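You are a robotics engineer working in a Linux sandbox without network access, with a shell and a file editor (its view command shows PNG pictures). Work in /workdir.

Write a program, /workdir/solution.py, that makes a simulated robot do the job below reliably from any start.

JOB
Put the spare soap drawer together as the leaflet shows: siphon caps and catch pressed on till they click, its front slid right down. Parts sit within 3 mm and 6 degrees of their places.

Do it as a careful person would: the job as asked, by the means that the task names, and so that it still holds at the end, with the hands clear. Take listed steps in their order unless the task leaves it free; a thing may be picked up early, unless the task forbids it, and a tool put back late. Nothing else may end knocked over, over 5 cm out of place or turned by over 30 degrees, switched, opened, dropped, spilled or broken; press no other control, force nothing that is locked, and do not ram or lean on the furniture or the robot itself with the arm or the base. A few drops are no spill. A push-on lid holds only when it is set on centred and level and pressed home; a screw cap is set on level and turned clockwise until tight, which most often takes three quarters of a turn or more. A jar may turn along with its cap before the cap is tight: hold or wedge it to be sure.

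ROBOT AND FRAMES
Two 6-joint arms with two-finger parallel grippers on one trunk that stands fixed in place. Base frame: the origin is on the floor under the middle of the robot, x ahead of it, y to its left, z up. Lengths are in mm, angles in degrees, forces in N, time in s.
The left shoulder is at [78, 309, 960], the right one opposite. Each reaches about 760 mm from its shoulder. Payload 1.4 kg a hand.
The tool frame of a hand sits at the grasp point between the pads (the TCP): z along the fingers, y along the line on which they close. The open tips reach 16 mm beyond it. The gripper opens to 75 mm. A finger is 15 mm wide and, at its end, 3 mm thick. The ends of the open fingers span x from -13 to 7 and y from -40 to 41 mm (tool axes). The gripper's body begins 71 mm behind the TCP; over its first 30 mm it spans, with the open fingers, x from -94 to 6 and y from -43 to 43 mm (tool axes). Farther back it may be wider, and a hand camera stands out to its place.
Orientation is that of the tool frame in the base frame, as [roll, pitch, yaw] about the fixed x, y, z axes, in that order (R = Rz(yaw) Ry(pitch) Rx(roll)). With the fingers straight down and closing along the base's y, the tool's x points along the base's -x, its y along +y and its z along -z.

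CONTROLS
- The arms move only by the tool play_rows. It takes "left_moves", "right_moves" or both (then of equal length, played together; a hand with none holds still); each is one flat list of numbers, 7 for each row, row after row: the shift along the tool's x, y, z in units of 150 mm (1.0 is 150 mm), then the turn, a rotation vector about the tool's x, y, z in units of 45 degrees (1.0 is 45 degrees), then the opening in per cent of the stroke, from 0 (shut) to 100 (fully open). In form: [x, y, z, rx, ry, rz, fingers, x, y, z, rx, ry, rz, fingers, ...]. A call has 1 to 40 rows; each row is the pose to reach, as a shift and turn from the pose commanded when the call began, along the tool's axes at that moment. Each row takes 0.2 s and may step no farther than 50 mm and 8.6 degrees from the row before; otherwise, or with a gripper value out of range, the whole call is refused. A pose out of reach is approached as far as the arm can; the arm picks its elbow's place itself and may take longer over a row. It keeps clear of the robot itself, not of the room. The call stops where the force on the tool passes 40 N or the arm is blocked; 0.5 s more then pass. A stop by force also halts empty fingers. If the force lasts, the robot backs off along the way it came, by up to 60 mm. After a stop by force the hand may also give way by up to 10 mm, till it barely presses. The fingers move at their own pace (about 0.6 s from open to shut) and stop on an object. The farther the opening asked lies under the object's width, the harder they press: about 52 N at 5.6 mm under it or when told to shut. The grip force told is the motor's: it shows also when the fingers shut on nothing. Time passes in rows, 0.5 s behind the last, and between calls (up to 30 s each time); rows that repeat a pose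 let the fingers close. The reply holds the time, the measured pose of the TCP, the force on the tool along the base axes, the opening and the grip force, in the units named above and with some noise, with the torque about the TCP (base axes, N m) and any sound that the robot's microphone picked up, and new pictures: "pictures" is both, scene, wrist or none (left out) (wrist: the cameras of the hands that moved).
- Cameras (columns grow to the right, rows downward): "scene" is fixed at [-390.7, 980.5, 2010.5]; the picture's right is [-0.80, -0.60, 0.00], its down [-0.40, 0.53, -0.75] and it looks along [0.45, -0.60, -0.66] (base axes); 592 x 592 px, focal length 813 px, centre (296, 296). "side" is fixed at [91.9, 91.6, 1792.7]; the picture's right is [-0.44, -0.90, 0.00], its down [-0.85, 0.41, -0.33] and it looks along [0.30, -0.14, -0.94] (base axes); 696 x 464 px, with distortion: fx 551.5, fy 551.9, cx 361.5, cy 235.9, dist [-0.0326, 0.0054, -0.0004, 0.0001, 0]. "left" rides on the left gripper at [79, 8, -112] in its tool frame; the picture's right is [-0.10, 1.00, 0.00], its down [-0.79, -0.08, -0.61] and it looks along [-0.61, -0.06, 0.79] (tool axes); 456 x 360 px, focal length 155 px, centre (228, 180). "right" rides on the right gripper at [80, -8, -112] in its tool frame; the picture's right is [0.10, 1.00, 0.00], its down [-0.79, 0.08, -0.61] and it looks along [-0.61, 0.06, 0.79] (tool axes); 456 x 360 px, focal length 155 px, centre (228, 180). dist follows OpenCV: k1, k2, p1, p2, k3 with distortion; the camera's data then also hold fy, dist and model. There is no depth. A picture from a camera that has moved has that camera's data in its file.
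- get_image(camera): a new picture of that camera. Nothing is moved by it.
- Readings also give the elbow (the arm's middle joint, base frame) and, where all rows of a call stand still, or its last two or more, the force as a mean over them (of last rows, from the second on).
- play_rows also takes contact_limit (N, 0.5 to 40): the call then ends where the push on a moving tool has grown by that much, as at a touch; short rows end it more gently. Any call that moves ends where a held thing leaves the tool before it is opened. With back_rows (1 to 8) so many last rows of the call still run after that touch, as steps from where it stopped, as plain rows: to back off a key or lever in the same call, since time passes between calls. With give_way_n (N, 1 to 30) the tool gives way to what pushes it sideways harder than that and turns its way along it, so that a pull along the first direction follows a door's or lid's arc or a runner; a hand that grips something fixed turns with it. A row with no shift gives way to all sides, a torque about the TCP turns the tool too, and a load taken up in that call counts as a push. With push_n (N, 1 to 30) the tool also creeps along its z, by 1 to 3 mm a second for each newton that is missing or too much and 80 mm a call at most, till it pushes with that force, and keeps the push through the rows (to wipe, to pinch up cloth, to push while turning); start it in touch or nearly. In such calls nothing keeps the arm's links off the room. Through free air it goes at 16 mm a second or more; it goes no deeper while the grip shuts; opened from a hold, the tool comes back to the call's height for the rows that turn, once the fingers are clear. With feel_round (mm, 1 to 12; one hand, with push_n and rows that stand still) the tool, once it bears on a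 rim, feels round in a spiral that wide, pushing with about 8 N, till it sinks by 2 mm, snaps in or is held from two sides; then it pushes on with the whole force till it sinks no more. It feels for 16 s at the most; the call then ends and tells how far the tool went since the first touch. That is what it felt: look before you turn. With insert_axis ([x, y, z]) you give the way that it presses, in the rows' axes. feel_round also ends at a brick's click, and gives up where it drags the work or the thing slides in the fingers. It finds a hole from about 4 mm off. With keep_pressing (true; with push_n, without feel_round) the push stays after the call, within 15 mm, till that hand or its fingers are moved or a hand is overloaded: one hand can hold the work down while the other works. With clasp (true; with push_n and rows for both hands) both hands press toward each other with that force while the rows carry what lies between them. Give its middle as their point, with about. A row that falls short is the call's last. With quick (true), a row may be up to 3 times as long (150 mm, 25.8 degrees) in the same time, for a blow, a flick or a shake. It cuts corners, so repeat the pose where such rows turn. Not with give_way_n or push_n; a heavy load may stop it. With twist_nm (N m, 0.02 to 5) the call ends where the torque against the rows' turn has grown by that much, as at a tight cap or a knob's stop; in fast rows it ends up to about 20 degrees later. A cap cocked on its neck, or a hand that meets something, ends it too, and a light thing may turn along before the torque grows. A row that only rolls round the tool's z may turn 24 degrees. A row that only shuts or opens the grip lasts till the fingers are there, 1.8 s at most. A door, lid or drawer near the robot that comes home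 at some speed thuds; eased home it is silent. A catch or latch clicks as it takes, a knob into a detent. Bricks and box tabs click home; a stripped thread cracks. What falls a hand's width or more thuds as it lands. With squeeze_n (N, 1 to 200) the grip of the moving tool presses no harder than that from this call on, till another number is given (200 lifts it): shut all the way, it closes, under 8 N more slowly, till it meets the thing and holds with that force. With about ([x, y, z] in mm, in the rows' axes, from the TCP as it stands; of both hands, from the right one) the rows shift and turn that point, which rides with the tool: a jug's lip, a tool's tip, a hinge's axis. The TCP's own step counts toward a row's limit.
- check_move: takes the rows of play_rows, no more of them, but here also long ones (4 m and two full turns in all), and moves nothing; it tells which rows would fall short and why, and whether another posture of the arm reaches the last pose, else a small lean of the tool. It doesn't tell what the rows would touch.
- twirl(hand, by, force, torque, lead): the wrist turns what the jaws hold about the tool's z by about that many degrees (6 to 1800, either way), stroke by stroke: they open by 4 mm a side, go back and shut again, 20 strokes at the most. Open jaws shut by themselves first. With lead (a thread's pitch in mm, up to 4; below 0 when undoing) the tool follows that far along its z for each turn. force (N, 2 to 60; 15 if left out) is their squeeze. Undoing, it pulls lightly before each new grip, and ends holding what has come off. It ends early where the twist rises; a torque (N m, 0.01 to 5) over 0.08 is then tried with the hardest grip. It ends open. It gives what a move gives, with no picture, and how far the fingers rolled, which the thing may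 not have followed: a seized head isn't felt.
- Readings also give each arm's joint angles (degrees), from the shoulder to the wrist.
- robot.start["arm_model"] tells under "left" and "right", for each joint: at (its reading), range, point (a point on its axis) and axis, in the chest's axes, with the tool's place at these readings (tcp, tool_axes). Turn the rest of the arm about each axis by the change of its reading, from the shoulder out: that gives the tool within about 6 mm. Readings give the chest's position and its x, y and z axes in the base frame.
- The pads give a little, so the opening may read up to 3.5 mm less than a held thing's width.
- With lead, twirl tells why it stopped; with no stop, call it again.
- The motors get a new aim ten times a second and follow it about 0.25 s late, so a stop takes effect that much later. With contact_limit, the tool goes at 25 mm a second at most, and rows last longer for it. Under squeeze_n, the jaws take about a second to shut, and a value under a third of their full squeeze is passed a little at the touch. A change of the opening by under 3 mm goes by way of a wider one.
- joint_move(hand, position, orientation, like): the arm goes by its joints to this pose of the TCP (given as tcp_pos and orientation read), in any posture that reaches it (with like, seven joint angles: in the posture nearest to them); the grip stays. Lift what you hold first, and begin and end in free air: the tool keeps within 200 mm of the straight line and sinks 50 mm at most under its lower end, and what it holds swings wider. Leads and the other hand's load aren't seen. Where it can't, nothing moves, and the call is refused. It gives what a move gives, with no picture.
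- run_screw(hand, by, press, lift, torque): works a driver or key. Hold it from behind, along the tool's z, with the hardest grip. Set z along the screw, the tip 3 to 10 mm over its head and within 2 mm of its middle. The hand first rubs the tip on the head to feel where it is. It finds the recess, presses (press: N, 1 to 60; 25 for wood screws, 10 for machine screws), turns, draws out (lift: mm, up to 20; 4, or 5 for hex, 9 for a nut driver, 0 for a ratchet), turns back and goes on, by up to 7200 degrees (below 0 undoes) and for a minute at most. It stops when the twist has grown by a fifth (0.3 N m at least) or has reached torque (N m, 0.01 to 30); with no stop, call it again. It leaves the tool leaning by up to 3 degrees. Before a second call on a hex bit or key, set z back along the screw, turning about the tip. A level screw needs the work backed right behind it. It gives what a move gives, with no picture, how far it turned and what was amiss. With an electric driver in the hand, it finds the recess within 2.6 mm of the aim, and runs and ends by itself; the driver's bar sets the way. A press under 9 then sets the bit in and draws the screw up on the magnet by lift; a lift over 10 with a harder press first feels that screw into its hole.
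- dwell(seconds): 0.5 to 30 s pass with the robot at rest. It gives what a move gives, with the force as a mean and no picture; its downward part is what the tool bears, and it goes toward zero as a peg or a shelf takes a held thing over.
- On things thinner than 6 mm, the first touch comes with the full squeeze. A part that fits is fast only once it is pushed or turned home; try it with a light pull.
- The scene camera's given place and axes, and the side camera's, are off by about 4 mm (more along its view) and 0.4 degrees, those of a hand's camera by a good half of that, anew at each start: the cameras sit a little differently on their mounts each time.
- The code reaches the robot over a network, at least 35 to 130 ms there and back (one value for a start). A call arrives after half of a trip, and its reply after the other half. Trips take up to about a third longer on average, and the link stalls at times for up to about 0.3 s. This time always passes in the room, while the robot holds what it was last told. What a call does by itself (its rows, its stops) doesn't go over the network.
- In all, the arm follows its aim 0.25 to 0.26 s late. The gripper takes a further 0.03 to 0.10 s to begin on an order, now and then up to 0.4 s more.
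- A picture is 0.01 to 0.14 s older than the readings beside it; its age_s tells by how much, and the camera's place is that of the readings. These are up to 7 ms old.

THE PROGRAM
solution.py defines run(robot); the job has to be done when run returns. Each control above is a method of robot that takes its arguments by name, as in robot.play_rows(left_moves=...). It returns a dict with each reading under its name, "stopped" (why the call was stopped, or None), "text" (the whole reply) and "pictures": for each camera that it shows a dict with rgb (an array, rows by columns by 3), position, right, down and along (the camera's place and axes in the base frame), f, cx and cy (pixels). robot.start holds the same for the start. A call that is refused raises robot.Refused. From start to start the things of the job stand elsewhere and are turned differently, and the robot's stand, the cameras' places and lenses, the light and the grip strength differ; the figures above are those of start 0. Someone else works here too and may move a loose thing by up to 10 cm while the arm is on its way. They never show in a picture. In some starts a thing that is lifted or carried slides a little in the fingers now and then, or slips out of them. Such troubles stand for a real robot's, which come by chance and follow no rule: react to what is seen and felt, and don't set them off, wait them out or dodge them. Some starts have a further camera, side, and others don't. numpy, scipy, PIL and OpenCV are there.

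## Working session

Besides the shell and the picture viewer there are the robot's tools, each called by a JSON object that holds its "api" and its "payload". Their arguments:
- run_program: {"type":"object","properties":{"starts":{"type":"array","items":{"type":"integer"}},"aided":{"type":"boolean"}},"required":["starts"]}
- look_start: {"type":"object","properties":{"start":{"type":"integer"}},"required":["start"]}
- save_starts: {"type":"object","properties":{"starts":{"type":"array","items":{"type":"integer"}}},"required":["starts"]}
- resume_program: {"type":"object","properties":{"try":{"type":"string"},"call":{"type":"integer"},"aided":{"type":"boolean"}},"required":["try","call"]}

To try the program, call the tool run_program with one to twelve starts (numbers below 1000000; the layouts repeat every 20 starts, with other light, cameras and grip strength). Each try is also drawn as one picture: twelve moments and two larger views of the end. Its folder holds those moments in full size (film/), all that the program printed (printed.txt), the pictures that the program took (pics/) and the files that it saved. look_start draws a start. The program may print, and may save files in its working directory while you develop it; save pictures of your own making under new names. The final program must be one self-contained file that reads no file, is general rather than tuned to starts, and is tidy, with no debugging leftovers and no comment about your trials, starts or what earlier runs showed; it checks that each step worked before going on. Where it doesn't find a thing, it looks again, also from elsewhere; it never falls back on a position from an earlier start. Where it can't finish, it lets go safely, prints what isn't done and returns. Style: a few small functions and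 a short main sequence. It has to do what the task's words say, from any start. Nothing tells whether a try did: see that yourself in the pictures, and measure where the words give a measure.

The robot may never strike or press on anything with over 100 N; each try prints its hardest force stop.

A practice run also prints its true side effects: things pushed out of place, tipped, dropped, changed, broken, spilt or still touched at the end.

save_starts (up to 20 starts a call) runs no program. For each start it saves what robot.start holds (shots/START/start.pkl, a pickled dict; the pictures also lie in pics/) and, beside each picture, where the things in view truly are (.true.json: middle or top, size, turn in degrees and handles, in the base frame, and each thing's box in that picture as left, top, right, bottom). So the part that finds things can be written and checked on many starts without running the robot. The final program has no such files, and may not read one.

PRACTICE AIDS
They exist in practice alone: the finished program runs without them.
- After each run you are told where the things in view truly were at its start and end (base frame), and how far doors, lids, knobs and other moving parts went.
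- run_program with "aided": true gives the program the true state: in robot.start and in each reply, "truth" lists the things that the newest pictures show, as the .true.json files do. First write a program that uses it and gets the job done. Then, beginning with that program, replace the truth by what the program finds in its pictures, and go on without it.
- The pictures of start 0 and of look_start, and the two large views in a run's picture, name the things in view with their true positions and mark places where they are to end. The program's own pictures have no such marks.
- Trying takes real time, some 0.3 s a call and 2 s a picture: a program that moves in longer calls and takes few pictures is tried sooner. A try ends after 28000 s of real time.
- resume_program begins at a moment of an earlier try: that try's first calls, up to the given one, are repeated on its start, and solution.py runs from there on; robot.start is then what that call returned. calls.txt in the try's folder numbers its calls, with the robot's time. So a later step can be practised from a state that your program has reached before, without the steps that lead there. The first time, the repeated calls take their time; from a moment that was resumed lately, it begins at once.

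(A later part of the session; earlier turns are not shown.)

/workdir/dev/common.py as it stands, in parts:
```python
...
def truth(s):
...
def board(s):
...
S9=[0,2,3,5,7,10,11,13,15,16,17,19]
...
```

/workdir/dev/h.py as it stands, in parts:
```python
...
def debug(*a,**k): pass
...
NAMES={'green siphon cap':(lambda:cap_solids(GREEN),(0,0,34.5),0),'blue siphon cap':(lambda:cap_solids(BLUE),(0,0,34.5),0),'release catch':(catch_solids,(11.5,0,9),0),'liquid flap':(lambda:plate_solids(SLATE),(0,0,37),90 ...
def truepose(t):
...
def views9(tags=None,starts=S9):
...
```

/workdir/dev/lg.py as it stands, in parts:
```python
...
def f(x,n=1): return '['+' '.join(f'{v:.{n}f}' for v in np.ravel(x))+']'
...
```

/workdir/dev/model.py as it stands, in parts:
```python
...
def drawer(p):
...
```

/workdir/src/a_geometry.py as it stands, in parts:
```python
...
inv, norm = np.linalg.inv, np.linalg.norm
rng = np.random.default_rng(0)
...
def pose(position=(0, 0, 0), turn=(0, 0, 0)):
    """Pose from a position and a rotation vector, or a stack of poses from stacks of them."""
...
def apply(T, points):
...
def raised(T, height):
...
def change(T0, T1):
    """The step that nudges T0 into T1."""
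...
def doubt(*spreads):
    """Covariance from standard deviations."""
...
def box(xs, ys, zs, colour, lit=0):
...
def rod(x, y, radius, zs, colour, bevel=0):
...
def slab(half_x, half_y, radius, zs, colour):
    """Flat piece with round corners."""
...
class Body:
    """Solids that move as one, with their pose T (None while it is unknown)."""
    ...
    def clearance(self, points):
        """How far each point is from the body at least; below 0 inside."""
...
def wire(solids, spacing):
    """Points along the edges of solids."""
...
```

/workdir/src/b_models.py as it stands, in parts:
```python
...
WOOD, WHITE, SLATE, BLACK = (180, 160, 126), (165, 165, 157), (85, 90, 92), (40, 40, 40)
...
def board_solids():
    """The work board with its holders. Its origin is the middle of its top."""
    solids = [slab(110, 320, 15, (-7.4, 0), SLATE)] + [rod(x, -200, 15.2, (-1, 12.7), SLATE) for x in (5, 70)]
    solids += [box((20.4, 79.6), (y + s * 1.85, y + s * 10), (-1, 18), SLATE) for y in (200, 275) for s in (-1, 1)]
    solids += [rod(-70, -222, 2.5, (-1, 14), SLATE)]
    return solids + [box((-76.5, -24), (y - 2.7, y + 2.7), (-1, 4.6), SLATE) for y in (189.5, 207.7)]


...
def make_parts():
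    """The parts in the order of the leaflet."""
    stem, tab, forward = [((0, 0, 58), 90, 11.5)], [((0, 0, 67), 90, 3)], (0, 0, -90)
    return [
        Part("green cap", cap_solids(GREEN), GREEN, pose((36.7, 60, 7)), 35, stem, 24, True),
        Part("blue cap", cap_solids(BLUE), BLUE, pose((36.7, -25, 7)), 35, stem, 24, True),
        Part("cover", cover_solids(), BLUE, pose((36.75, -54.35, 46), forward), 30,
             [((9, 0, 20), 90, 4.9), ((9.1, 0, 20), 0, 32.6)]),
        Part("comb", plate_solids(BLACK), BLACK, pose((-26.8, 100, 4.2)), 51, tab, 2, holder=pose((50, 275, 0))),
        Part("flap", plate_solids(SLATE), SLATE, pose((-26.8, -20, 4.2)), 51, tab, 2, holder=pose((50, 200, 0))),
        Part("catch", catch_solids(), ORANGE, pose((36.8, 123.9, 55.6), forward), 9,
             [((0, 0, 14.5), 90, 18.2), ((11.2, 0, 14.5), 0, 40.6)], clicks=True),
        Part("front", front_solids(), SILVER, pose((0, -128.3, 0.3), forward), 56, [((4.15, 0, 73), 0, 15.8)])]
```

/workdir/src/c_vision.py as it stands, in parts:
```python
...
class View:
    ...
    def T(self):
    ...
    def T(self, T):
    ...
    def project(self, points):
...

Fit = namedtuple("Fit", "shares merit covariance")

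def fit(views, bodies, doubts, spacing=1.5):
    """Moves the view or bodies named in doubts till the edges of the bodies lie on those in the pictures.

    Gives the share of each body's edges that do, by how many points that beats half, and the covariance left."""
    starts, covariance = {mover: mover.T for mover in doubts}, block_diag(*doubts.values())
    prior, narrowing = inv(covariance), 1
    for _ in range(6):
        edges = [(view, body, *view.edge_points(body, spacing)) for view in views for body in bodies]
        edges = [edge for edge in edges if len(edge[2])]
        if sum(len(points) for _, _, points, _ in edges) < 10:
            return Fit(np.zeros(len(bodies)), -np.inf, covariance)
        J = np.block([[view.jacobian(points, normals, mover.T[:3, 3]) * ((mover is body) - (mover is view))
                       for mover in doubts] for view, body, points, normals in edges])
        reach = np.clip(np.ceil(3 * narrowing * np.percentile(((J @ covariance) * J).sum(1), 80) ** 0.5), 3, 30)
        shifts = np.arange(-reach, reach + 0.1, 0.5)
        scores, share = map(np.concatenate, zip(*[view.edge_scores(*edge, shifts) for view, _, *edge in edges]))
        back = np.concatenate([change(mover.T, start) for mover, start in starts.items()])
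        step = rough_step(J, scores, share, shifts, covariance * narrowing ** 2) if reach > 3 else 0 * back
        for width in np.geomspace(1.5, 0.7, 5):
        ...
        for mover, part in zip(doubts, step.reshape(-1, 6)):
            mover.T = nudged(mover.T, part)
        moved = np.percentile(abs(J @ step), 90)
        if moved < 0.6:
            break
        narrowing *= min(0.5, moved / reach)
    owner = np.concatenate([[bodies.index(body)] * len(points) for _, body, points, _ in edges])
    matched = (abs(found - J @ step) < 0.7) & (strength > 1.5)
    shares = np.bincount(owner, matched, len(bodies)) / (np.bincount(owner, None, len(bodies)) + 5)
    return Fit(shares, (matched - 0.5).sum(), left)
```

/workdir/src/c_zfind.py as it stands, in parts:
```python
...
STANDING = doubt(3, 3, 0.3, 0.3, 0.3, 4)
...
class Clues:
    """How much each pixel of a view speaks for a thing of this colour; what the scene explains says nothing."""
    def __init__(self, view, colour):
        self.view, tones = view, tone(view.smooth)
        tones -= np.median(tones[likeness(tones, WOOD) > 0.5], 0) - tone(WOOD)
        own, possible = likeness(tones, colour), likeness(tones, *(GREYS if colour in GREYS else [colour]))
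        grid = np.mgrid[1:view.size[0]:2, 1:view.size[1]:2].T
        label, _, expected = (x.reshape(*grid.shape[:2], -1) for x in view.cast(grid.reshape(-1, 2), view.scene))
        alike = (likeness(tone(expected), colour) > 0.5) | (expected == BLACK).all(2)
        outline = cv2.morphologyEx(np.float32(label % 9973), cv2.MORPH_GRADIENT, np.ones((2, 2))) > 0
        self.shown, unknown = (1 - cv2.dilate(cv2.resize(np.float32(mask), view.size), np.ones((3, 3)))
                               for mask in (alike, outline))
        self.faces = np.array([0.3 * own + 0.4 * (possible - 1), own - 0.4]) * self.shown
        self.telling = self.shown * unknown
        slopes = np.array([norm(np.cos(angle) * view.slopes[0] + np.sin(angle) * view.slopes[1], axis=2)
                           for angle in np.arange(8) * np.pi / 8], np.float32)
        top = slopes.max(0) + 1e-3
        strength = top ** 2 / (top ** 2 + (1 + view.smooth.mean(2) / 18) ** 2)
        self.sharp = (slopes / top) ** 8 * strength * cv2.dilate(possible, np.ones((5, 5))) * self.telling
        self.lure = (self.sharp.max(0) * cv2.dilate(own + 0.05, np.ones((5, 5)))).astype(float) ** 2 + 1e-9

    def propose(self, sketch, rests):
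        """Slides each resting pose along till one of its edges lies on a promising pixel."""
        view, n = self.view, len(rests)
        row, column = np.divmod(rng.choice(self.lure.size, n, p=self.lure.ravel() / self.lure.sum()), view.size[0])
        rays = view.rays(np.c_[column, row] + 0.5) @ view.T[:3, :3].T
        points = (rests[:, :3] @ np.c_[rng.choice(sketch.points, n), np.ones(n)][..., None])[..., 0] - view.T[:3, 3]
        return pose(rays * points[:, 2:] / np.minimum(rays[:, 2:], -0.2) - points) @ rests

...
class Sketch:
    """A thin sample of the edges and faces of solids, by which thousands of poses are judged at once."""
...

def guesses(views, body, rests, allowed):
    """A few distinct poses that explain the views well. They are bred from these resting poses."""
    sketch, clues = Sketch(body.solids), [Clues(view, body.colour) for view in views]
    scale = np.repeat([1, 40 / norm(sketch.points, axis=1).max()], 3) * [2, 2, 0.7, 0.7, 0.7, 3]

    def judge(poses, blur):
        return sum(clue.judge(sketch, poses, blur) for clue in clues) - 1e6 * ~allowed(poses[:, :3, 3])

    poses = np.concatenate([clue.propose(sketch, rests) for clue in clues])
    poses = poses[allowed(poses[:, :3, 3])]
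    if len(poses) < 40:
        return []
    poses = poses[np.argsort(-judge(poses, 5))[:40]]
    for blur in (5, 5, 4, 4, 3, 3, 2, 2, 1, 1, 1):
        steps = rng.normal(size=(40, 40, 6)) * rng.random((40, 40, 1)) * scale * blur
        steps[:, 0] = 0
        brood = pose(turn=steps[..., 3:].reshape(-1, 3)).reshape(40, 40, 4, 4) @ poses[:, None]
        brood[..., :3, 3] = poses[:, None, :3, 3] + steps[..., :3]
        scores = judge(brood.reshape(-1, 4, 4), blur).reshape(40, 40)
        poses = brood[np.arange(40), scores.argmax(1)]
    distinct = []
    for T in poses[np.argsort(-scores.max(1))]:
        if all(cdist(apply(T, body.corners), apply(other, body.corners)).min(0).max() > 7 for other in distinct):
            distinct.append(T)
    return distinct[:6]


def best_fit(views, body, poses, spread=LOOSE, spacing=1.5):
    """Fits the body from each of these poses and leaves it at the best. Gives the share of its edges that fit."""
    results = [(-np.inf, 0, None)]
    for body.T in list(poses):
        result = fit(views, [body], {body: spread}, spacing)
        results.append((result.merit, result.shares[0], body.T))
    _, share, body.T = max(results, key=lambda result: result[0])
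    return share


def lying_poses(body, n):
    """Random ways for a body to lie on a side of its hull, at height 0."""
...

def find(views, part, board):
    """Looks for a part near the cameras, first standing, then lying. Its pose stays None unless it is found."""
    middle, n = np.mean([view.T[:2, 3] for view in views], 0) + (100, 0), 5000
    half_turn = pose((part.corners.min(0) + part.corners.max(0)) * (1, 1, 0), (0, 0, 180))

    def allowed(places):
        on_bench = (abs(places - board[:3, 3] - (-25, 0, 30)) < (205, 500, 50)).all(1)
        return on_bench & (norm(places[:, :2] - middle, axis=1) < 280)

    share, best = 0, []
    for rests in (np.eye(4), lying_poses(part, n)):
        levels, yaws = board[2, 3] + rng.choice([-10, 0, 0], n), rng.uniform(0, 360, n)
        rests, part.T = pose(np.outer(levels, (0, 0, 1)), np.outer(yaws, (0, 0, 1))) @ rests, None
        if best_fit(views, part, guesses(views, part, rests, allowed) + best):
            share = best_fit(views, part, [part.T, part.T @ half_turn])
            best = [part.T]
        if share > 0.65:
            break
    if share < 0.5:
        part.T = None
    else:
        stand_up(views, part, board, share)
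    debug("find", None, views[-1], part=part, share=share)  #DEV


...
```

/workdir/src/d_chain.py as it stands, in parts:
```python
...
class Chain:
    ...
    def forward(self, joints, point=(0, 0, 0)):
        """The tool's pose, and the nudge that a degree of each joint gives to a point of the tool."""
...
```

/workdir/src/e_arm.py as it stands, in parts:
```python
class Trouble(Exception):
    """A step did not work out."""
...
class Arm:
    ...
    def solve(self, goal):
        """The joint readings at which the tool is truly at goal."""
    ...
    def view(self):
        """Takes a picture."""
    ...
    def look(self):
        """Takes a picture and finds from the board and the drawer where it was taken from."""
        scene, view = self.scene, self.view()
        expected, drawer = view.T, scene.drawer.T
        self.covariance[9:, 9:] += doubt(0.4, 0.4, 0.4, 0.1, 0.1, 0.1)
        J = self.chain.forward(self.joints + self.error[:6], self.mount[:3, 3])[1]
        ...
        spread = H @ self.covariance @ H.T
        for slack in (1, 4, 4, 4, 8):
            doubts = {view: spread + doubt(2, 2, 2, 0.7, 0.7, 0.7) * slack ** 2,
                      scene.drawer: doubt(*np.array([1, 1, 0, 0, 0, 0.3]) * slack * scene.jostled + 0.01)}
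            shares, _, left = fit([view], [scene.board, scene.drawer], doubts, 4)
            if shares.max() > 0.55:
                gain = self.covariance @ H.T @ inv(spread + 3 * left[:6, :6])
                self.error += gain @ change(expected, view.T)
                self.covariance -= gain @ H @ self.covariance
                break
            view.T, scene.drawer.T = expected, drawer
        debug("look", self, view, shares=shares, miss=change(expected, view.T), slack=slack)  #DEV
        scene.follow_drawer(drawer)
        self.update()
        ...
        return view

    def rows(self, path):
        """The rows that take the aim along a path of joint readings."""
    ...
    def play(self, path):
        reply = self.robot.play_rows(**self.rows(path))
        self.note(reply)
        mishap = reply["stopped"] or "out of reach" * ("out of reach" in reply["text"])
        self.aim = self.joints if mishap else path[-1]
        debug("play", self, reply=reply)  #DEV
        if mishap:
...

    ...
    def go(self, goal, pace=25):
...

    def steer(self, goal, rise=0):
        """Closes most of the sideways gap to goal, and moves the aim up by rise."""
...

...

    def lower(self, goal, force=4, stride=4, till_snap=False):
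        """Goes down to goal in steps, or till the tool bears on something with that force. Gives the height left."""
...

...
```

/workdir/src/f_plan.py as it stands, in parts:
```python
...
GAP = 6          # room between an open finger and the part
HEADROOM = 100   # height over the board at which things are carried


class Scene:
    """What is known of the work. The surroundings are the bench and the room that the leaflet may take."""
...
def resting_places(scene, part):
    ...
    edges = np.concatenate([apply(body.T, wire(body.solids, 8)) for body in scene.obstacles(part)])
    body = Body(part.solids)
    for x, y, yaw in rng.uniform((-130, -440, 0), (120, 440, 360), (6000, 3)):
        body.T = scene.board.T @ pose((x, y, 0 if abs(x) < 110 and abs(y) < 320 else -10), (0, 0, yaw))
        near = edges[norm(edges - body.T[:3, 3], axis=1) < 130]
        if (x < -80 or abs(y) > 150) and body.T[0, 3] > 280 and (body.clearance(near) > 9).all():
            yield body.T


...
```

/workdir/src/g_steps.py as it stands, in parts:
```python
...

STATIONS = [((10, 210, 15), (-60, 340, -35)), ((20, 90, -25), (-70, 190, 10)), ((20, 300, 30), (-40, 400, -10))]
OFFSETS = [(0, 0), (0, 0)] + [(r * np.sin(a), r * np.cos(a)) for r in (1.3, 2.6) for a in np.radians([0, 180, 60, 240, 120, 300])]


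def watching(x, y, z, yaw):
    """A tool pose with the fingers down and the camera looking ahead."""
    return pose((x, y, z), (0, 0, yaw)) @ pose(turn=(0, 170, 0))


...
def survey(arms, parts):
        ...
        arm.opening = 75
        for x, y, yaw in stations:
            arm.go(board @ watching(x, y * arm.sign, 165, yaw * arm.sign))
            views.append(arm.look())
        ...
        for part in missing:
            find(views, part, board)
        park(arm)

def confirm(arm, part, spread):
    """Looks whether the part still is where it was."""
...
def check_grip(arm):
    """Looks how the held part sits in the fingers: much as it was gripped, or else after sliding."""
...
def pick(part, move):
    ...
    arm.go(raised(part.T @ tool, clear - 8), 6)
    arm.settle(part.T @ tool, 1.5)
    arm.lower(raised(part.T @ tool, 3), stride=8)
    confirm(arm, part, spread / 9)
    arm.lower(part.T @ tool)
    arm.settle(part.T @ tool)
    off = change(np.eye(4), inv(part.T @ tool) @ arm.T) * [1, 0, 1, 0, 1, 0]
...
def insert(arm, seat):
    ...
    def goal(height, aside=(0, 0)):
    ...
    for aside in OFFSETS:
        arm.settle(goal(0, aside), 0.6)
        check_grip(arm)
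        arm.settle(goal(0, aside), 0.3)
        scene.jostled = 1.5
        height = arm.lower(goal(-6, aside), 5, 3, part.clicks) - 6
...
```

```bash
cd /workdir; cat dev/common.py; ls runs/*012* runs/*012*/* | head -60
```

```text
import os; os.environ["OPENBLAS_NUM_THREADS"]="1"; os.environ["OMP_NUM_THREADS"]="1"
import pickle, json, glob, numpy as np, cv2
import sys
def load(s): return pickle.load(open(f'/workdir/shots/{s}/start.pkl','rb'))
def truth(s):
    T={}
    for f in glob.glob(f'/workdir/shots/{s}/pics/*.true.json'):
        for t in json.load(open(f))['things']: T[t['name']]=t
    return T
def save(name,rgb): cv2.imwrite('/workdir/v/'+name, np.ascontiguousarray(rgb[...,::-1]))
def proj(p,X):
    X=np.atleast_2d(np.array(X,float))-p['position']
    x=X@p['right'];y=X@p['down'];z=X@p['along']
    x=x/z;y=y/z
    if 'dist' in p:
        k1,k2,p1,p2,k3=p['dist'];r=x*x+y*y;k=1+k1*r+k2*r*r+k3*r**3
        x,y=x*k+2*p1*x*y+p2*(r+2*x*x),y*k+p1*(r+2*y*y)+2*p2*x*y
    return np.c_[p['f']*x+p['cx'],p.get('fy',p['f'])*y+p['cy']]
def log(run):
    f=glob.glob(f'/workdir/runs/{run:03d}_*/log.pkl')[0]
    return pickle.load(open(f,'rb'))
def pics(run,cam=None):
    out=[]
    for e in log(run):
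        for c,p in (e[1].get('pictures') or {}).items():
            if cam is None or c in cam: out.append((e[0],c,p,e[1]))
    return out
def grid(ims,n):
    ims=list(ims)
    while len(ims)%n: ims.append(np.zeros_like(ims[0]))
    return np.vstack([np.hstack(ims[i:i+n]) for i in range(0,len(ims),n)])
def up(im,k): return cv2.resize(im,None,fx=k,fy=k,interpolation=cv2.INTER_CUBIC)
BOARD={0:(485,-80),6:(435,20),7:(385,70)}
def board(s):
    T=truth(s%20);f=T['liquid flap']['centre'];return np.array([f[0]-50,f[1]-200,730.])
def rectify(p,O,U,V,ur,vr,k):
    u=np.arange(ur[0],ur[1],1/k);v=np.arange(vr[0],vr[1],1/k)
    uu,vv=np.meshgrid(u,v)
    X=np.array(O)+uu.reshape(-1,1)*np.array(U)+vv.reshape(-1,1)*np.array(V)
    q=proj(p,X).reshape(len(v),len(u),2).astype(np.float32)
    return cv2.remap(p['rgb'],q[...,0]-.5,q[...,1]-.5,cv2.INTER_CUBIC)
def ticks(im,ur,vr,k,step=10):
    im=im.copy()
    for u in range(int(np.ceil(ur[0]/step))*step,int(ur[1]),step):
        x=int((u-ur[0])*k);cv2.line(im,(x,0),(x,8),(255,0,0),1)
        if u%(2*step)==0: cv2.putText(im,str(u),(x-10,20),0,.35,(255,255,0),1)
        for v in range(int(np.ceil(vr[0]/step))*step,int(vr[1]),step): cv2.circle(im,(x,int((v-vr[0])*k)),1,(255,0,0),-1)
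    for v in range(int(np.ceil(vr[0]/step))*step,int(vr[1]),step):
        y=int((v-vr[0])*k);cv2.putText(im,str(v),(2,y+4),0,.35,(255,255,0),1)
    return im
def log(run,s='*'):
    return pickle.load(open(glob.glob(f'/workdir/runs/{run:03d}_start{s}/log.pkl')[0],'rb'))
def pics(run,cam=None,s='*'):
    return [(e[0],c,p,e[1]) for e in log(run,s) for c,p in (e[1].get('pictures') or {}).items() if cam is None or c in cam]
def flip(im): return np.ascontiguousarray(im[::-1,::-1])
S9=[0,2,3,5,7,10,11,13,15,16,17,19]
def plot(series,name='a.png',w=1300,h=150):
    """series: list of (title, y, colours or None)"""
    ims=[]
    for title,y,c in series:
        y=np.asarray(y,float);im=np.full((h,w,3),255,np.uint8);lo,hi=np.nanmin(y),np.nanmax(y);hi+=1e-9
        f=lambda v:int(h-8-(v-lo)/(hi-lo)*(h-16))
        if lo<0<hi: cv2.line(im,(0,f(0)),(w,f(0)),(200,200,200))
        for i,v in enumerate(y): cv2.circle(im,(int(10+i*(w-20)/len(y)),f(v)),2,(0,0,0) if c is None else c[i],-1)
        cv2.putText(im,f'{title} {lo:.2f}..{hi:.2f}',(4,12),0,.45,(0,120,0));im[-1]=0;ims.append(im)
    save(name,np.vstack(ims))
runs/012_start23/calls.txt
runs/012_start23/film.png
runs/012_start23/log.pkl
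runs/012_start23/printed.txt
runs/012_start23/solution.py
runs/012_start36/calls.txt
runs/012_start36/film.png
runs/012_start36/log.pkl
runs/012_start36/printed.txt
runs/012_start36/solution.py

runs/012_start23:
calls.txt
film
film.png
log.pkl
pics
printed.txt
solution.py

runs/012_start23/film:
00_0s.png
01_62s.png
02_80s.png
03_98s.png
04_125s.png
05_150s.png
06_181s.png
07_224s.png
08_263s.png
09_311s.png
10_365s.png
11_410s.png

runs/012_start23/pics:
000_left.json
000_left.png
000_right.json
000_right.png
000_scene.json
000_scene.png
000_side.json
000_side.png
003_right.json
003_right.png
004_right.json
004_right.png
007_right.json
007_right.png
010_right.json
010_right.png
018_left.json
018_left.png
028_left.json
028_left.png
043_left.json
043_left.png
046_left.json
046_left.png
052_left.json
```

```bash
cd /workdir/dev; python t46.py; python lg.py 12 '*' 1 | cut -c1-1500
```

```text
11 daim [43.19 28.06 -25.42 -7.47 -0.60 0.13] dq [43.11 28.27 -26.13 -7.11 -0.59 0.19] lag [-0.06 0.51 -0.19 -0.31 -0.21 -0.41]
12 daim [-0.00 0.37 1.01 -1.38 -0.00 -0.00] dq [0.01 0.25 0.41 -1.47 -0.03 -0.05] lag [-0.07 0.63 0.40 -0.22 -0.18 -0.37]
14 daim [1.42 -0.76 3.72 -5.79 -1.64 2.73] dq [1.09 0.18 3.47 -5.55 -1.54 2.20] lag [0.26 -0.32 0.65 -0.46 -0.28 0.17]
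15 daim [0.18 -0.23 0.44 -0.30 -0.20 0.12] dq [0.24 0.02 0.50 -0.19 -0.32 0.12] lag [0.20 -0.56 0.59 -0.57 -0.16 0.17]
16 daim [0.02 0.47 1.07 -1.86 0.03 0.04] dq [0.06 0.11 0.44 -1.16 0.08 0.07] lag [0.16 -0.21 1.23 -1.27 -0.21 0.13]
17 daim [-0.02 0.53 0.90 -1.31 -0.03 -0.01] dq [0.01 0.14 1.05 -1.59 -0.03 0.02] lag [0.12 0.17 1.07 -0.99 -0.21 0.09]
18 daim [-0.03 0.74 0.45 -0.80 -0.01 -0.03] dq [-0.04 0.03 1.40 -1.63 -0.03 -0.03] lag [0.13 0.88 0.12 -0.15 -0.19 0.09]
19 daim [-0.00 0.84 -0.46 0.15 0.01 -0.01] dq [0.04 1.09 -0.14 0.04 0.09 0.00] lag [0.09 0.63 -0.20 -0.05 -0.26 0.08]
20 daim [-0.03 0.31 -0.19 -0.28 -0.05 -0.01] dq [-0.02 0.36 -0.21 -0.15 0.03 0.08] lag [0.07 0.58 -0.18 -0.18 -0.34 -0.01]
22 daim [0.33 -1.04 2.52 -2.56 0.68 0.43] dq [0.10 -0.04 1.41 -1.88 0.06 0.01] lag [0.31 -0.42 0.93 -0.86 0.28 0.41]
23 daim [0.27 -0.79 1.61 -1.54 0.64 0.42] dq [0.43 -0.02 1.96 -1.82 0.80 0.67] lag [0.15 -1.18 0.58 -0.59 0.12 0.15]
24 daim [-0.03 -0.21 0.53 -1.12 0.09 -0.05] dq [-0.05 -0.47 0.83 -1.56 0.01 -0.01] lag [0.17 -0.93 0.28 -0.15 0.21 0.11]
25 daim [0.00 0.00 0.00 0.00 0.00 0.00] dq [0.02 -0.01 0.02 0.09 0.02 0.02] lag [0.14 -0.91 0.26 -0.24 0.19 0.09]
26 daim [-0.14 0.91 -0.26 0.24 -0.19 -0.09] dq [-0.02 -0.02 0.14 -0.12 -0.01 -0.02] lag [0.02 0.02 -0.14 0.12 0.01 0.02]
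== start 23 t 410 cpu 108
 <3 board 0.77> L4[0.7 0.8][-0.2 -8.0 -2.3] L6[0.7 0.9][0.2 -0.2 1.1] L8[0.8 0.7][-0.1 -0.5 1.7] F9green:0.76 F10blue :0.91 F11cover:0.62t127 F12catch:0.81 F13front:0.90
#15 green l5: L19[0.2 0.9][14.4 10.7 -5.8] r20:0.87 L28[0.7 0.9][5.2 -1.4 3.8] r29:0.88 w17.6 TROUBLE35 the fingers missed it L43[0.5 0.9][4.7 -5.6 0.6] L45[0.7 0.7][3.1 -1.7 -1.8] F46green:0.70
#48 green l4: L51[0.9 0.9][0.6 -0.7 -0.8] r52:0.65 L61[0.8 0.8][1.0 -0.1 0.4] r62:0.58 w0.0 TROUBLE67 the fingers missed it L74[0.5 0.9][-1.1 -0.6 1.1] L76[0.8 0.7][-0.0 -0.2 -1.0] F77green:0.00 L80[0.8 0.9][1.0 -1.2 -0.1] L82[0.8 0.7][-1.2 0.0 1.1] F83green:0.60
#85 green l4: L89[0.8 0.9][-1.1 3.4 -4.8] r90:0.91 L100[0.7 0.9][0.2 -0.1 -0.2] r101:0.89 w10.9 L117[0.6 1.0][0.6 -2.4 2.3] g118[0.0 0.1 -0.1][0.3 -0.8 -0.7][0.78 0.80] r119:0.80 L129[0.5 0.9][1.1 0.4 0.1] g130[0.1 0.1 -0.0][-0.3 0.9 0.3][0.69 0.60] r131:0.69 s156:-1.7* L160[0.5 0.9][-0.1 -0.2 -0.9] r161:0.62 seat[-0.0 0.3 0.0]
#165 blue  r4: L168[0.9 0.8][-0.7 -0.5 -0.3] r169:0.88 L178[0.8 0.8][-0.5 -0.4 0.9] r179:0.92 w10.4 L191[0.8 0.9][0.1 1.0 -2.1] g192[-0.7 -0.2 -0.4][-0.4 -1.6 -1.3][0.75 0.76] r193:0.76 L204[0.8 0.9][-0.5 0.1 -0.2] g205[-0.2 -0.3 0.1][-0.2 -1.4 -0.9][0.82 0.84] r206:0.84 s229:-1.3* L233[0.8 0.9][-0.3 -0.1 -0.5] r234:0.86 seat[0.0 0.0 0.2]
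== start 36 t 328 cpu 80
 <3 board 0.75> L4[0.4 0.7][9.9 -13.5 -4.5] L6[0.2 0.8][3.0 1.1 4.1] L8[0.8 0.6][-2.6 5.8 -2.1] F9green:0.79t4 F10blue :0.69 F11cover:0.72t137 F12catch:0.73 F13front:0.71
#15 green r4: L18[0.8 0.9][4.9 9.5 6.3] r19:0.58 L28[0.7 0.9][3.8 4.0 1.7] r29:0.60 w10.5 L40[0.8 0.9][1.7 -0.7 2.8] g41[-0.8 -0.2 -0.4][-1.1 0.0 0.7][0.69 0.78] r42:0.78 L53[0.8 0.9][1.6 1.0 0.9] g54[-1.7 0.4 0.6][-1.7 0.4 0.6][0.63 0.79] r55:0.79 s90:-6.1* L94[0.9 0.9][1.6 1.2 -1.0] r95:0.68 seat[-0.2 -0.4 -0.4]
#100 blue  r3: L103[0.9 0.7][3.2 2.4 2.9] r104:0.69 L112[0.9 0.7][1.2 0.6 0.4] r113:0.46 w17.6 TROUBLE119 the fingers missed it L126[0.9 0.8][-0.9 0.2 -1.4] L128[0.8 0.7][1.1 1.2 -1.3] F129blue :0.74
#131 blue  r3: L134[0.9 0.9][-0.6 0.5 0.5] r135:0.64 L144[0.9 0.9][-0.4 0.8 0.2] r145:0.62 w10.4 L158[0.8 0.9][1.6 -1.5 -1.7] g159[0.1 0.0 0.1][0.1 0.1 0.1][0.75 0.75] r160:0.75 L169[0.7 0.9][0.5 -1.3 -0.7] g170[0.3 -0.0 0.2][0.4 -0.0 0.3][0.74 0.73] r171:0.74 s198:-3.3* L202[0.8 0.9][-0.5 0.1 -1.1] r203:0.64 seat[0.0 -0.0 0.1]
```

View /workdir/v/a.png

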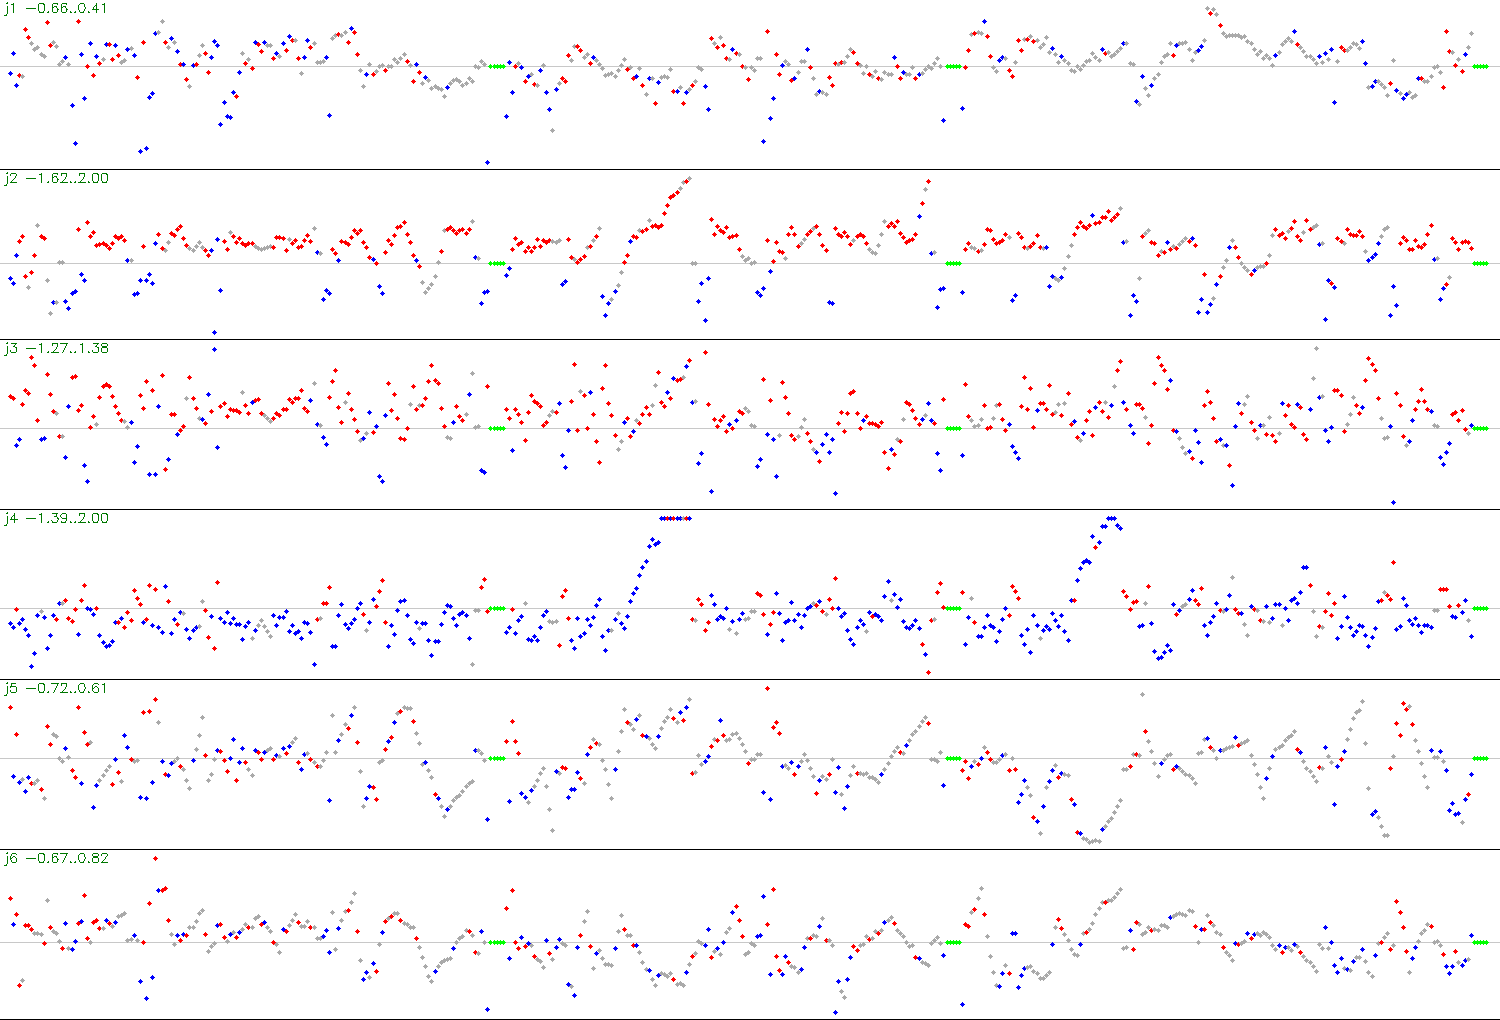

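```bash
cd /workdir/dev; cat > t47.py <<'E'
from h import *
from lg import f
import common
R={}
for s in range(20):
    O=common.board(s);tr=truth(s)
    for n in NAMES:
        if n in tr: R.setdefault(n,[]).append([*(truepose(tr[n])[:3,3]-O),tr[n]['tilt']])
for n,x in R.items(): x=np.array(x);print(n,len(x),f(x.min(0),0),f(x.max(0),0))
print(np.array(R['softener cover']).round().T)
E
python t47.py; python vw.py 12 1 360 3 23:6r,8r,43r,45r,80r,82r
```

```text
green siphon cap 20 [-23 -204 0 0] [24 -183 0 0]
blue siphon cap 20 [49 -220 0 0] [70 -200 0 0]
release catch 20 [-74 -226 0 0] [-29 -176 0 0]
liquid flap 20 [50 200 0 0] [50 200 0 0]
lint comb 20 [50 275 0 0] [50 275 0 0]
softener cover 20 [-149 44 -10 0] [88 367 7 21]
drawer front 20 [-10 -310 0 0] [17 -284 0 0]
[[ -44. -118. -123. -101.    0.   69.  -75.   83. -149.  -33.   -3.  -65.  -53.   87.   88.  -50. -105.  -41.   68. -103.]
 [ 269.  302.  148.  313.  357.  364.  205.  337.   44.  334.  348.  296.  351.  367.  358.  270.  245.  273.  353.  220.]
 [   7.   -1.   -3.    0.   -4.  -10.    5.   -3.  -10.   -2.   -4.    3.   -3.   -4.   -4.    7.    5.    6.   -5.    6.]
 [   7.   12.   13.    0.    6.    0.   12.   11.    0.    7.    8.    7.    6.    5.    6.    7.   21.    7.   12.   16.]]
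```

View /workdir/v/a.png

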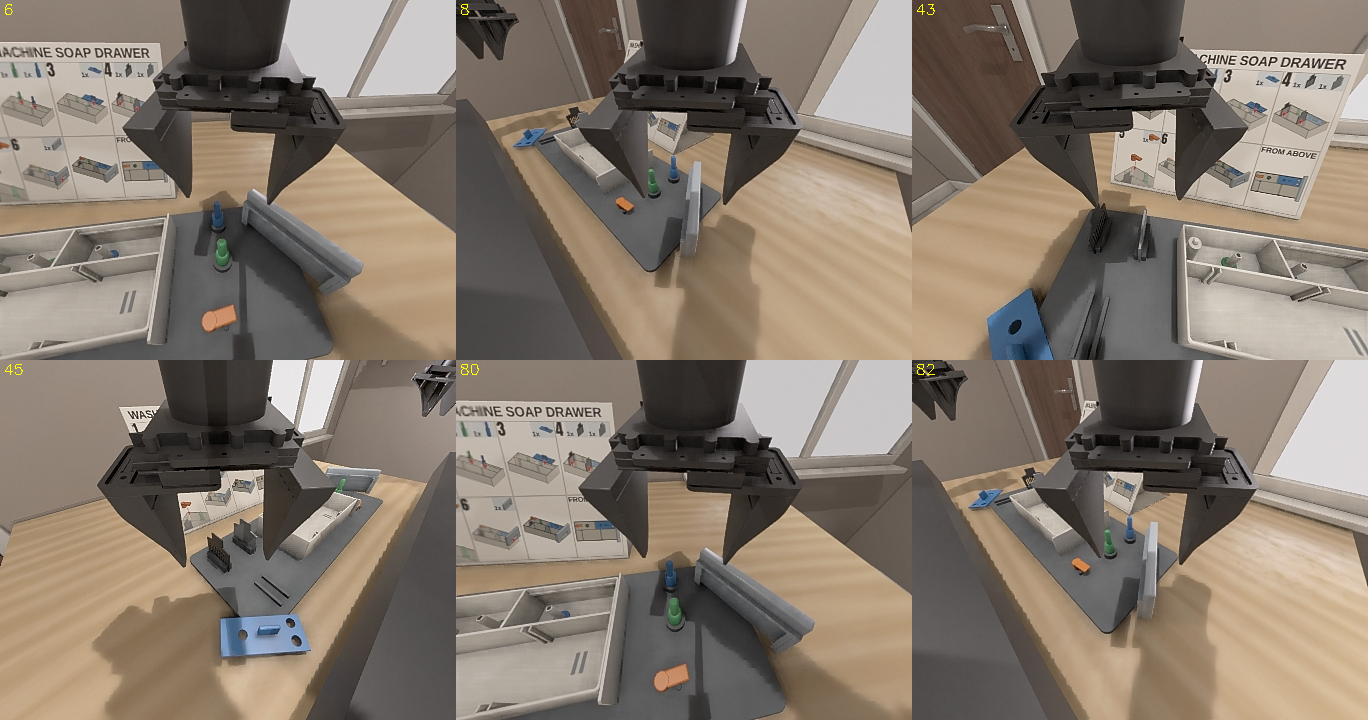

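```bash
cd /workdir; python - <<'E'
import re
def sub(file,a,b):
    s=open('src/'+file).read();assert s.count(a)==1,(file,a,s.count(a));open('src/'+file,'w').write(s.replace(a,b))
sub('b_models.py','''    solids = [slab(110, 320, 15, (-7.4, 0), SLATE)] + [rod(x, -200, 15.2, (-1, 12.7), SLATE) for x in (5, 70)]
    solids += [box((20.4, 79.6), (y + s * 1.85, y + s * 10), (-1, 18), SLATE) for y in (200, 275) for s in (-1, 1)]
    solids += [rod(-70, -222, 2.5, (-1, 14), SLATE)]
    return solids + [box((-76.5, -24), (y - 2.7, y + 2.7), (-1, 4.6), SLATE) for y in (189.5, 207.7)]
''','''    holders = [box((20.4, 79.6), (y + s * 1.85, y + s * 10), (-1, 18), SLATE) for y in (200, 275) for s in (-1, 1)]
    return [slab(110, 320, 15, (-7.4, 0), SLATE)] + holders


def level_at(x, y):
    """The height of the board or the bench at a place, all in the board's frame."""
    return np.where((abs(x) < 110) & (abs(y) < 320), 0, -10)
''')
sub('c_vision.py','''Fit = namedtuple("Fit", "shares merit covariance")''','''Fit = namedtuple("Fit", "shares merits covariance")''')
sub('c_vision.py','''    Gives the share of each body's edges that do, by how many points that beats half, and the covariance left."""''','''    Gives for each body the share of its edges that do and by how many points that beats half, and the doubt left."""''')
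sub('c_vision.py','''return Fit(np.zeros(len(bodies)), -np.inf, covariance)''','''return Fit(np.zeros(len(bodies)), np.full(len(bodies), -np.inf), covariance)''')
sub('c_vision.py','''    shares = np.bincount(owner, matched, len(bodies)) / (np.bincount(owner, None, len(bodies)) + 5)
    return Fit(shares, (matched - 0.5).sum(), left)''','''    hits, counts = (np.bincount(owner, weights, len(bodies)) for weights in (matched, None))
    return Fit(hits / (counts + 5), hits - counts / 2, left)''')
sub('c_zfind.py','''results.append((result.merit, result.shares[0], body.T))''','''results.append((result.merits[0], result.shares[0], body.T))''')
sub('c_zfind.py','''        self.telling = self.shown * unknown
''','''        self.telling, self.possible = self.shown * unknown, possible
''')
sub('c_zfind.py','''    def propose(self, sketch, rests):''','''    def coloured(self, points):
        """The share of these points that have the colour, where nothing else explains it."""
        pixels = np.float32(self.view.project(points))[None]
        return cv2.remap(self.possible * self.shown, pixels, None, cv2.INTER_NEAREST).mean()

    def propose(self, sketch, rests):''')
s=open('src/c_zfind.py').read()
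s=s.replace('''def guesses(views, body, rests, allowed):
    """A few distinct poses that explain the views well. They are bred from these resting poses."""
    sketch, clues = Sketch(body.solids), [Clues(view, body.colour) for view in views]
''','''def guesses(clues, body, rests, allowed):
    """A few distinct poses that explain the clues well. They are bred from these resting poses."""
    sketch = Sketch(body.solids)
''')
s=s.replace('''        if all(cdist(apply(T, body.corners), apply(other, body.corners)).min(0).max() > 7 for other in distinct):
            distinct.append(T)''','''        new = all(cdist(apply(T, body.corners), apply(other, body.corners)).min(0).max() > 7 for other in distinct)
        if new and max(clue.coloured(apply(T, sketch.spots)) for clue in clues) > 0.5:
            distinct.append(T)''')
s=s[:s.index('def find(')]+'''def find(views, part, board, fallen):
    """Looks for a part near the cameras, standing and, if it may have fallen, lying. Its pose stays None if it fails."""
    middle, n = np.mean([view.T[:2, 3] for view in views], 0) + (60, 0), 5000
    half_turn = pose((part.corners.min(0) + part.corners.max(0)) * (1, 1, 0), (0, 0, 180))

    def allowed(places):
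        on_bench = (abs(places - board[:3, 3] - (-25, 0, 30)) < (205, 500, 50)).all(1)
        return on_bench & (norm(places[:, :2] - middle, axis=1) < 320)

    clues, poses = [Clues(view, part.colour) for view in views], []
    for rests in [np.eye(4)] + [lying_poses(part, n)] * fallen:
        levels, yaws = board[2, 3] + rng.choice([-10, 0, 0], n), rng.uniform(0, 360, n)
        poses += guesses(clues, part, pose(np.outer(levels, (0, 0, 1)), np.outer(yaws, (0, 0, 1))) @ rests, allowed)
    share = best_fit(views, part, poses) and best_fit(views, part, [part.T, part.T @ half_turn])
    if share > 0.5:
        stand_up(views, part, board, share)
    else:
        part.T = None
    debug("find", None, views[-1], part=part, share=share, n=len(poses))  #DEV


def stand_up(views, part, board, share):
    """Takes a part to stand level on the board or the bench if that fits about as well as its pose does."""
    found = part.T
    x, y, _ = found[:3, 3] - board[:3, 3]
    level = board @ pose((x, y, level_at(x, y)), (0, 0, np.degrees(np.arctan2(*found[1::-1, 0]))))
    gaps = (apply(level, part.corners) - apply(found, part.corners))[:, 2]
    if np.ptp(gaps) > 8 or best_fit(views, part, [level], STANDING * 4) < share - 0.15:
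        part.T = found
'''
open('src/c_zfind.py','w').write(s)

sub('e_arm.py','''        for slack in (1, 4, 4, 4, 8):
            doubts = {view: spread + doubt(2, 2, 2, 0.7, 0.7, 0.7) * slack ** 2,
                      scene.drawer: doubt(*np.array([1, 1, 0, 0, 0, 0.3]) * slack * scene.jostled + 0.01)}
            shares, _, left = fit([view], [scene.board, scene.drawer], doubts, 4)
            if shares.max() > 0.55:
                gain = self.covariance @ H.T @ inv(spread + 3 * left[:6, :6])
                self.error += gain @ change(expected, view.T)
                self.covariance -= gain @ H @ self.covariance
                break
            view.T, scene.drawer.T = expected, drawer
        debug("look", self, view, shares=shares, miss=change(expected, view.T), slack=slack)  #DEV
''','''        tries = [(10, expected, drawer, None)]
        for slack in (1, 2, 4, 2, 4, 8):
            _, view.T, scene.drawer.T, _ = max(tries, key=lambda result: result[0])
            doubts = {view: spread + doubt(2, 2, 2, 0.7, 0.7, 0.7) * slack ** 2,
                      scene.drawer: doubt(*np.array([1, 1, 0, 0, 0, 0.3]) * slack * scene.jostled + 0.01)}
            shares, merits, left = fit([view], [scene.board, scene.drawer], doubts, 4)
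            tries.append((merits.sum(), view.T, scene.drawer.T, left))
            if merits.min() > -2 and shares.max() > 0.65:
                break
        _, view.T, scene.drawer.T, left = max(tries, key=lambda result: result[0])
        if left is not None:
            gain = self.covariance @ H.T @ inv(spread + 3 * left[:6, :6])
            self.error += gain @ change(expected, view.T)
            self.covariance -= gain @ H @ self.covariance
        debug("look", self, view, shares=shares, miss=change(expected, view.T), slack=len(tries) - 1, expected=expected, spread=spread, merits=[t[0] for t in tries])  #DEV
''')
s=open('src/e_arm.py').read()
a=s.index('    def steer(');b=s.index('    def lower(')
s=s[:a]+'''    def steer(self, goal, rise=None):
        """Closes most of the gap to goal; with rise, the aim goes up by that much whatever the gap in height.

        In free air the aim skips the play that friction gives the shoulder when it reverses."""
        step = np.clip(0.7 * change(self.T, goal), -8, 8)
        step[2] = step[2] if rise is None else rise
        turns = np.linalg.solve(self.chain.forward(self.joints + self.error[:6])[1], step)
        lag = (self.aim - self.joints)[1]
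        if abs(turns[1]) > 0.08 and -0.7 < lag < 1 and self.force[2] < 3:
            turns[1] += max(0.35 - lag, 0) if turns[1] > 0 else -0.7 - lag
        self.play(np.linspace(self.aim, self.aim + turns, 5)[1:])

    def settle(self, goal, within=0.4):
        """Brings the tool to goal, more exactly sideways than in height."""
        for _ in range(7):
            gap = change(self.T, goal)
            if norm(gap[:2]) < within and abs(gap[2]) < 1 + within and norm(gap[3:]) < 1.5 * within:
                break
            self.steer(goal)

'''+s[b:]
s=s.replace('''        reply = self.robot.play_rows(**self.rows(path))
''','''        try:
            reply = self.robot.play_rows(**self.rows(path))
        except self.robot.Refused as refusal:
            raise Trouble(f"a move was refused ({refusal})") from refusal
''')
open('src/e_arm.py','w').write(s)

sub('f_plan.py','''    body = Body(part.solids)
    for x, y, yaw in rng.uniform((-130, -440, 0), (120, 440, 360), (6000, 3)):
        body.T = scene.board.T @ pose((x, y, 0 if abs(x) < 110 and abs(y) < 320 else -10), (0, 0, yaw))
        near = edges[norm(edges - body.T[:3, 3], axis=1) < 130]
        if (x < -80 or abs(y) > 150) and body.T[0, 3] > 280 and (body.clearance(near) > 9).all():
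            yield body.T
''','''    body, outline, uneven = Body(part.solids), wire(part.solids, 20), Body(UNEVEN, scene.board.T)
    for x, y, yaw in rng.uniform((-150, -440, 0), (120, 440, 360), (9000, 3)):
        body.T = scene.board.T @ pose((x, y, level_at(x, y)), (0, 0, yaw))
        near = edges[norm(edges - body.T[:3, 3], axis=1) < 130]
        if body.T[0, 3] > 280 and uneven.clearance(apply(body.T, outline)).min() > 0 and (body.clearance(near) > 9).all():
            yield body.T
''')
sub('f_plan.py','''HEADROOM = 100   # height over the board at which things are carried
''','''HEADROOM = 100   # height over the board at which things are carried
UNEVEN = [box(xs, ys, (-1, 20), SLATE) for xs, ys in (   # where the drawer and the parts' stands take up the board
    ((-80, 110), (-150, 150)), ((-85, 95), (-240, -165)), ((-90, -10), (160, 300)))]
''')
sub('g_steps.py','''STATIONS = [((10, 210, 15), (-60, 340, -35)), ((20, 90, -25), (-70, 190, 10)), ((20, 300, 30), (-40, 400, -10))]
''','''STATIONS = [((10, 210, 15, 10), (-30, 260, 0, -8), (0, 310, -35, 10)),
            ((30, 90, -25, 10), (-30, 60, -10, -8), (-50, 190, 10, 10)),
            ((30, 300, 30, 10), (-30, 370, 10, -8), (20, 400, -20, 10))]
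''')
sub('g_steps.py','''def watching(x, y, z, yaw):
    """A tool pose with the fingers down and the camera looking ahead."""
    return pose((x, y, z), (0, 0, yaw)) @ pose(turn=(0, 170, 0))''','''def watching(x, y, z, yaw, tilt=10):
    """A tool pose with the fingers down, tilted a little ahead, and the camera looking that way."""
    return pose((x, y, z), (0, 0, yaw)) @ pose(turn=(0, 180 - tilt, 0))''')
sub('g_steps.py','''        for x, y, yaw in stations:
            arm.go(board @ watching(x, y * arm.sign, 165, yaw * arm.sign))''','''        for x, y, yaw, tilt in stations:
            arm.go(board @ watching(x, y * arm.sign, 165, yaw * arm.sign, tilt))''')
sub('g_steps.py','''            find(views, part, board)''','''            find(views, part, board, bool(part.failed) or stations is not STATIONS[0])''')
sub('g_steps.py','''    arm.settle(part.T @ tool, 1.5)
    arm.lower(raised(part.T @ tool, 3), stride=8)
    confirm(arm, part, spread / 9)
    arm.lower(part.T @ tool)
''','''    arm.settle(raised(part.T @ tool, clear - 8), 1.5)
    arm.lower(raised(part.T @ tool, 5), stride=8)
    confirm(arm, part, spread / 9)
    arm.settle(raised(part.T @ tool, 4), 1)
    arm.lower(part.T @ tool)
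''')
sub('g_steps.py','''        arm.settle(goal(0, aside), 0.6)
        check_grip(arm)
        arm.settle(goal(0, aside), 0.3)
''','''        arm.settle(goal(part.stroke + 4, aside), 0.8)
        check_grip(arm)
        arm.settle(goal(part.stroke + 3, aside), 0.3)
''')
E
grep -n "merit\b" src/*.py | grep -v "c_vision" ; cat > dev/t41.py <<'E'
from h import *
from lg import f
SH={'green cap':'green siphon cap','blue cap':'blue siphon cap','cover':'softener cover','catch':'release catch','front':'drawer front'}
for s in (S9 if len(sys.argv)<3 else map(int,sys.argv[2].split(','))):
    V={v.tag:v for v in views9(None,[s])};P=make_parts();sc=Scene();sc.surroundings.T=V['R0'].scene[0].T;out=[];t=time.time()
    for v in V.values(): v.scene+=P+[sc.surroundings]
    for vs in ([V['R1'],V.get('catch',V['front'])],[V['L0'],V['L1']]):
      for p in P:
        if p.name not in SH or p.T is not None: continue
        log=[];debug=lambda *a,**k:log.append(k)
        find(vs,p,sc.surroundings.T,False);T=vs[0].parts[SH[p.name]].T
        out.append(f"{p.name[:5]} {log[0]['share']:.2f}"+('' if p.T is None else f(change(T,p.T)[:3],0)+f' t{np.degrees(np.arccos(p.T[2,2])):.0f}'+('' if 'cap' in p.name else f' y{change(T,p.T)[5]:.0f}')))
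    print(s,' | '.join(out),round(time.time()-t),flush=True)
E
cd dev; (python t41.py x 0,2,3,5,7,10 & python t41.py x 11,13,15,16,17,19; wait)
```

```text
Traceback (most recent call last):
  File "/workdir/dev/t41.py", line 12, in <module>
    out.append(f"{p.name[:5]} {log[0]['share']:.2f}"+('' if p.T is None else f(change(T,p.T)[:3],0)+f' t{np.degrees(np.arccos(p.T[2,2])):.0f}'+('' if 'cap' in p.name else f' y{change(T,p.T)[5]:.0f}')))
                               ~~~^^^
IndexError: list index out of range
Traceback (most recent call last):
  File "/workdir/dev/t41.py", line 12, in <module>
    out.append(f"{p.name[:5]} {log[0]['share']:.2f}"+('' if p.T is None else f(change(T,p.T)[:3],0)+f' t{np.degrees(np.arccos(p.T[2,2])):.0f}'+('' if 'cap' in p.name else f' y{change(T,p.T)[5]:.0f}')))
                               ~~~^^^
IndexError: list index out of range
```

```bash
cd /workdir/dev; sed -i 's/log=\[\];debug=lambda \*a,\*\*k:log.append(k)/log=[];import h;h.debug=lambda *a,**k:log.append(k)/' t41.py; (python t41.py x 0,2,3,5,7,10 & python t41.py x 11,13,15,16,17,19; wait)
```

```text
0 green 0.71[1 -1 0] t0 | blue  0.73[1 -1 -0] t0 | cover 0.00 | catch 0.86[1 -0 -0] t0 y-0 | front 0.82[-0 -1 0] t1 y0 | cover 0.91[0 -2 -0] t8 y0 37
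11 green 0.84[0 -0 -0] t0 | blue  0.82[1 -0 -0] t0 | cover 0.00 | catch 0.93[-0 -0 -0] t0 y1 | front 0.74[-1 -0 0] t1 y-0 | cover 0.95[0 -2 0] t8 y-0 38
2 green 0.78[1 -0 -0] t0 | blue  0.78[2 0 -0] t0 | cover 0.00 | catch 0.87[-0 -1 -0] t0 y0 | front 0.78[-0 -0 0] t1 y-0 | cover 0.94[3 0 1] t13 y0 37
13 green 0.89[0 0 -0] t0 | blue  0.85[5 0 -1] t4 | cover 0.00 | catch 0.95[0 -0 -0] t0 y-0 | front 0.90[-0 0 -0] t0 y-0 | cover 0.93[0 -1 -1] t5 y1 37
3 green 0.72[1 -0 0] t0 | blue  0.79[1 0 0] t0 | cover 0.00 | catch 0.85[1 -1 0] t0 y-0 | front 0.69[0 -0 1] t1 y-1 | cover 0.95[0 -1 -0] t0 y0 31
15 green 0.73[0 -1 0] t0 | blue  0.78[1 0 -0] t0 | cover 0.00 | catch 0.76[0 -1 -0] t0 y-1 | front 0.80[-1 -0 1] t0 y0 | cover 0.95[0 -2 1] t8 y-0 31
5 green 0.83[1 -1 -0] t0 | blue  0.83[0 -0 0] t0 | cover 0.00 | catch 0.82[0 -1 -0] t0 y0 | front 0.89[0 -0 -0] t0 y0 | cover 0.90[-0 -1 -0] t0 y-0 28
16 green 0.80[1 0 -0] t0 | blue  0.73[0 -0 -0] t0 | cover 0.00 | catch 0.79[0 -1 -0] t0 y-1 | front 0.87[-0 -0 1] t0 y-0 | cover 0.95[5 0 1] t20 y-1 28
7 green 0.72[1 0 -0] t0 | blue  0.80[0 -0 -0] t0 | cover 0.00 | catch 0.67[0 -1 -0] t0 y-1 | front 0.91[-0 -0 0] t1 y0 | cover 0.96[-2 -4 2] t11 y0 37
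17 green 0.76[0 -0 0] t0 | blue  0.78[0 0 0] t0 | cover 0.00 | catch 0.75[0 -1 0] t0 y-1 | front 0.88[-0 0 1] t0 y0 | cover 0.95[-0 -2 1] t8 y-0 36
10 green 0.65[0 -0 0] t0 | blue  0.68[1 -0 0] t0 | cover 0.00 | catch 0.88[0 -0 0] t0 y0 | front 0.81[-0 1 0] t0 y-0 | cover 0.95[0 -3 0] t8 y-1 41
19 green 0.83[0 -0 0] t0 | blue  0.86[0 -0 0] t0 | cover 0.00 | catch 0.91[1 0 0] t0 y1 | front 0.91[0 1 0] t0 y0 | cover 0.94[5 0 1] t16 y-2 40
```

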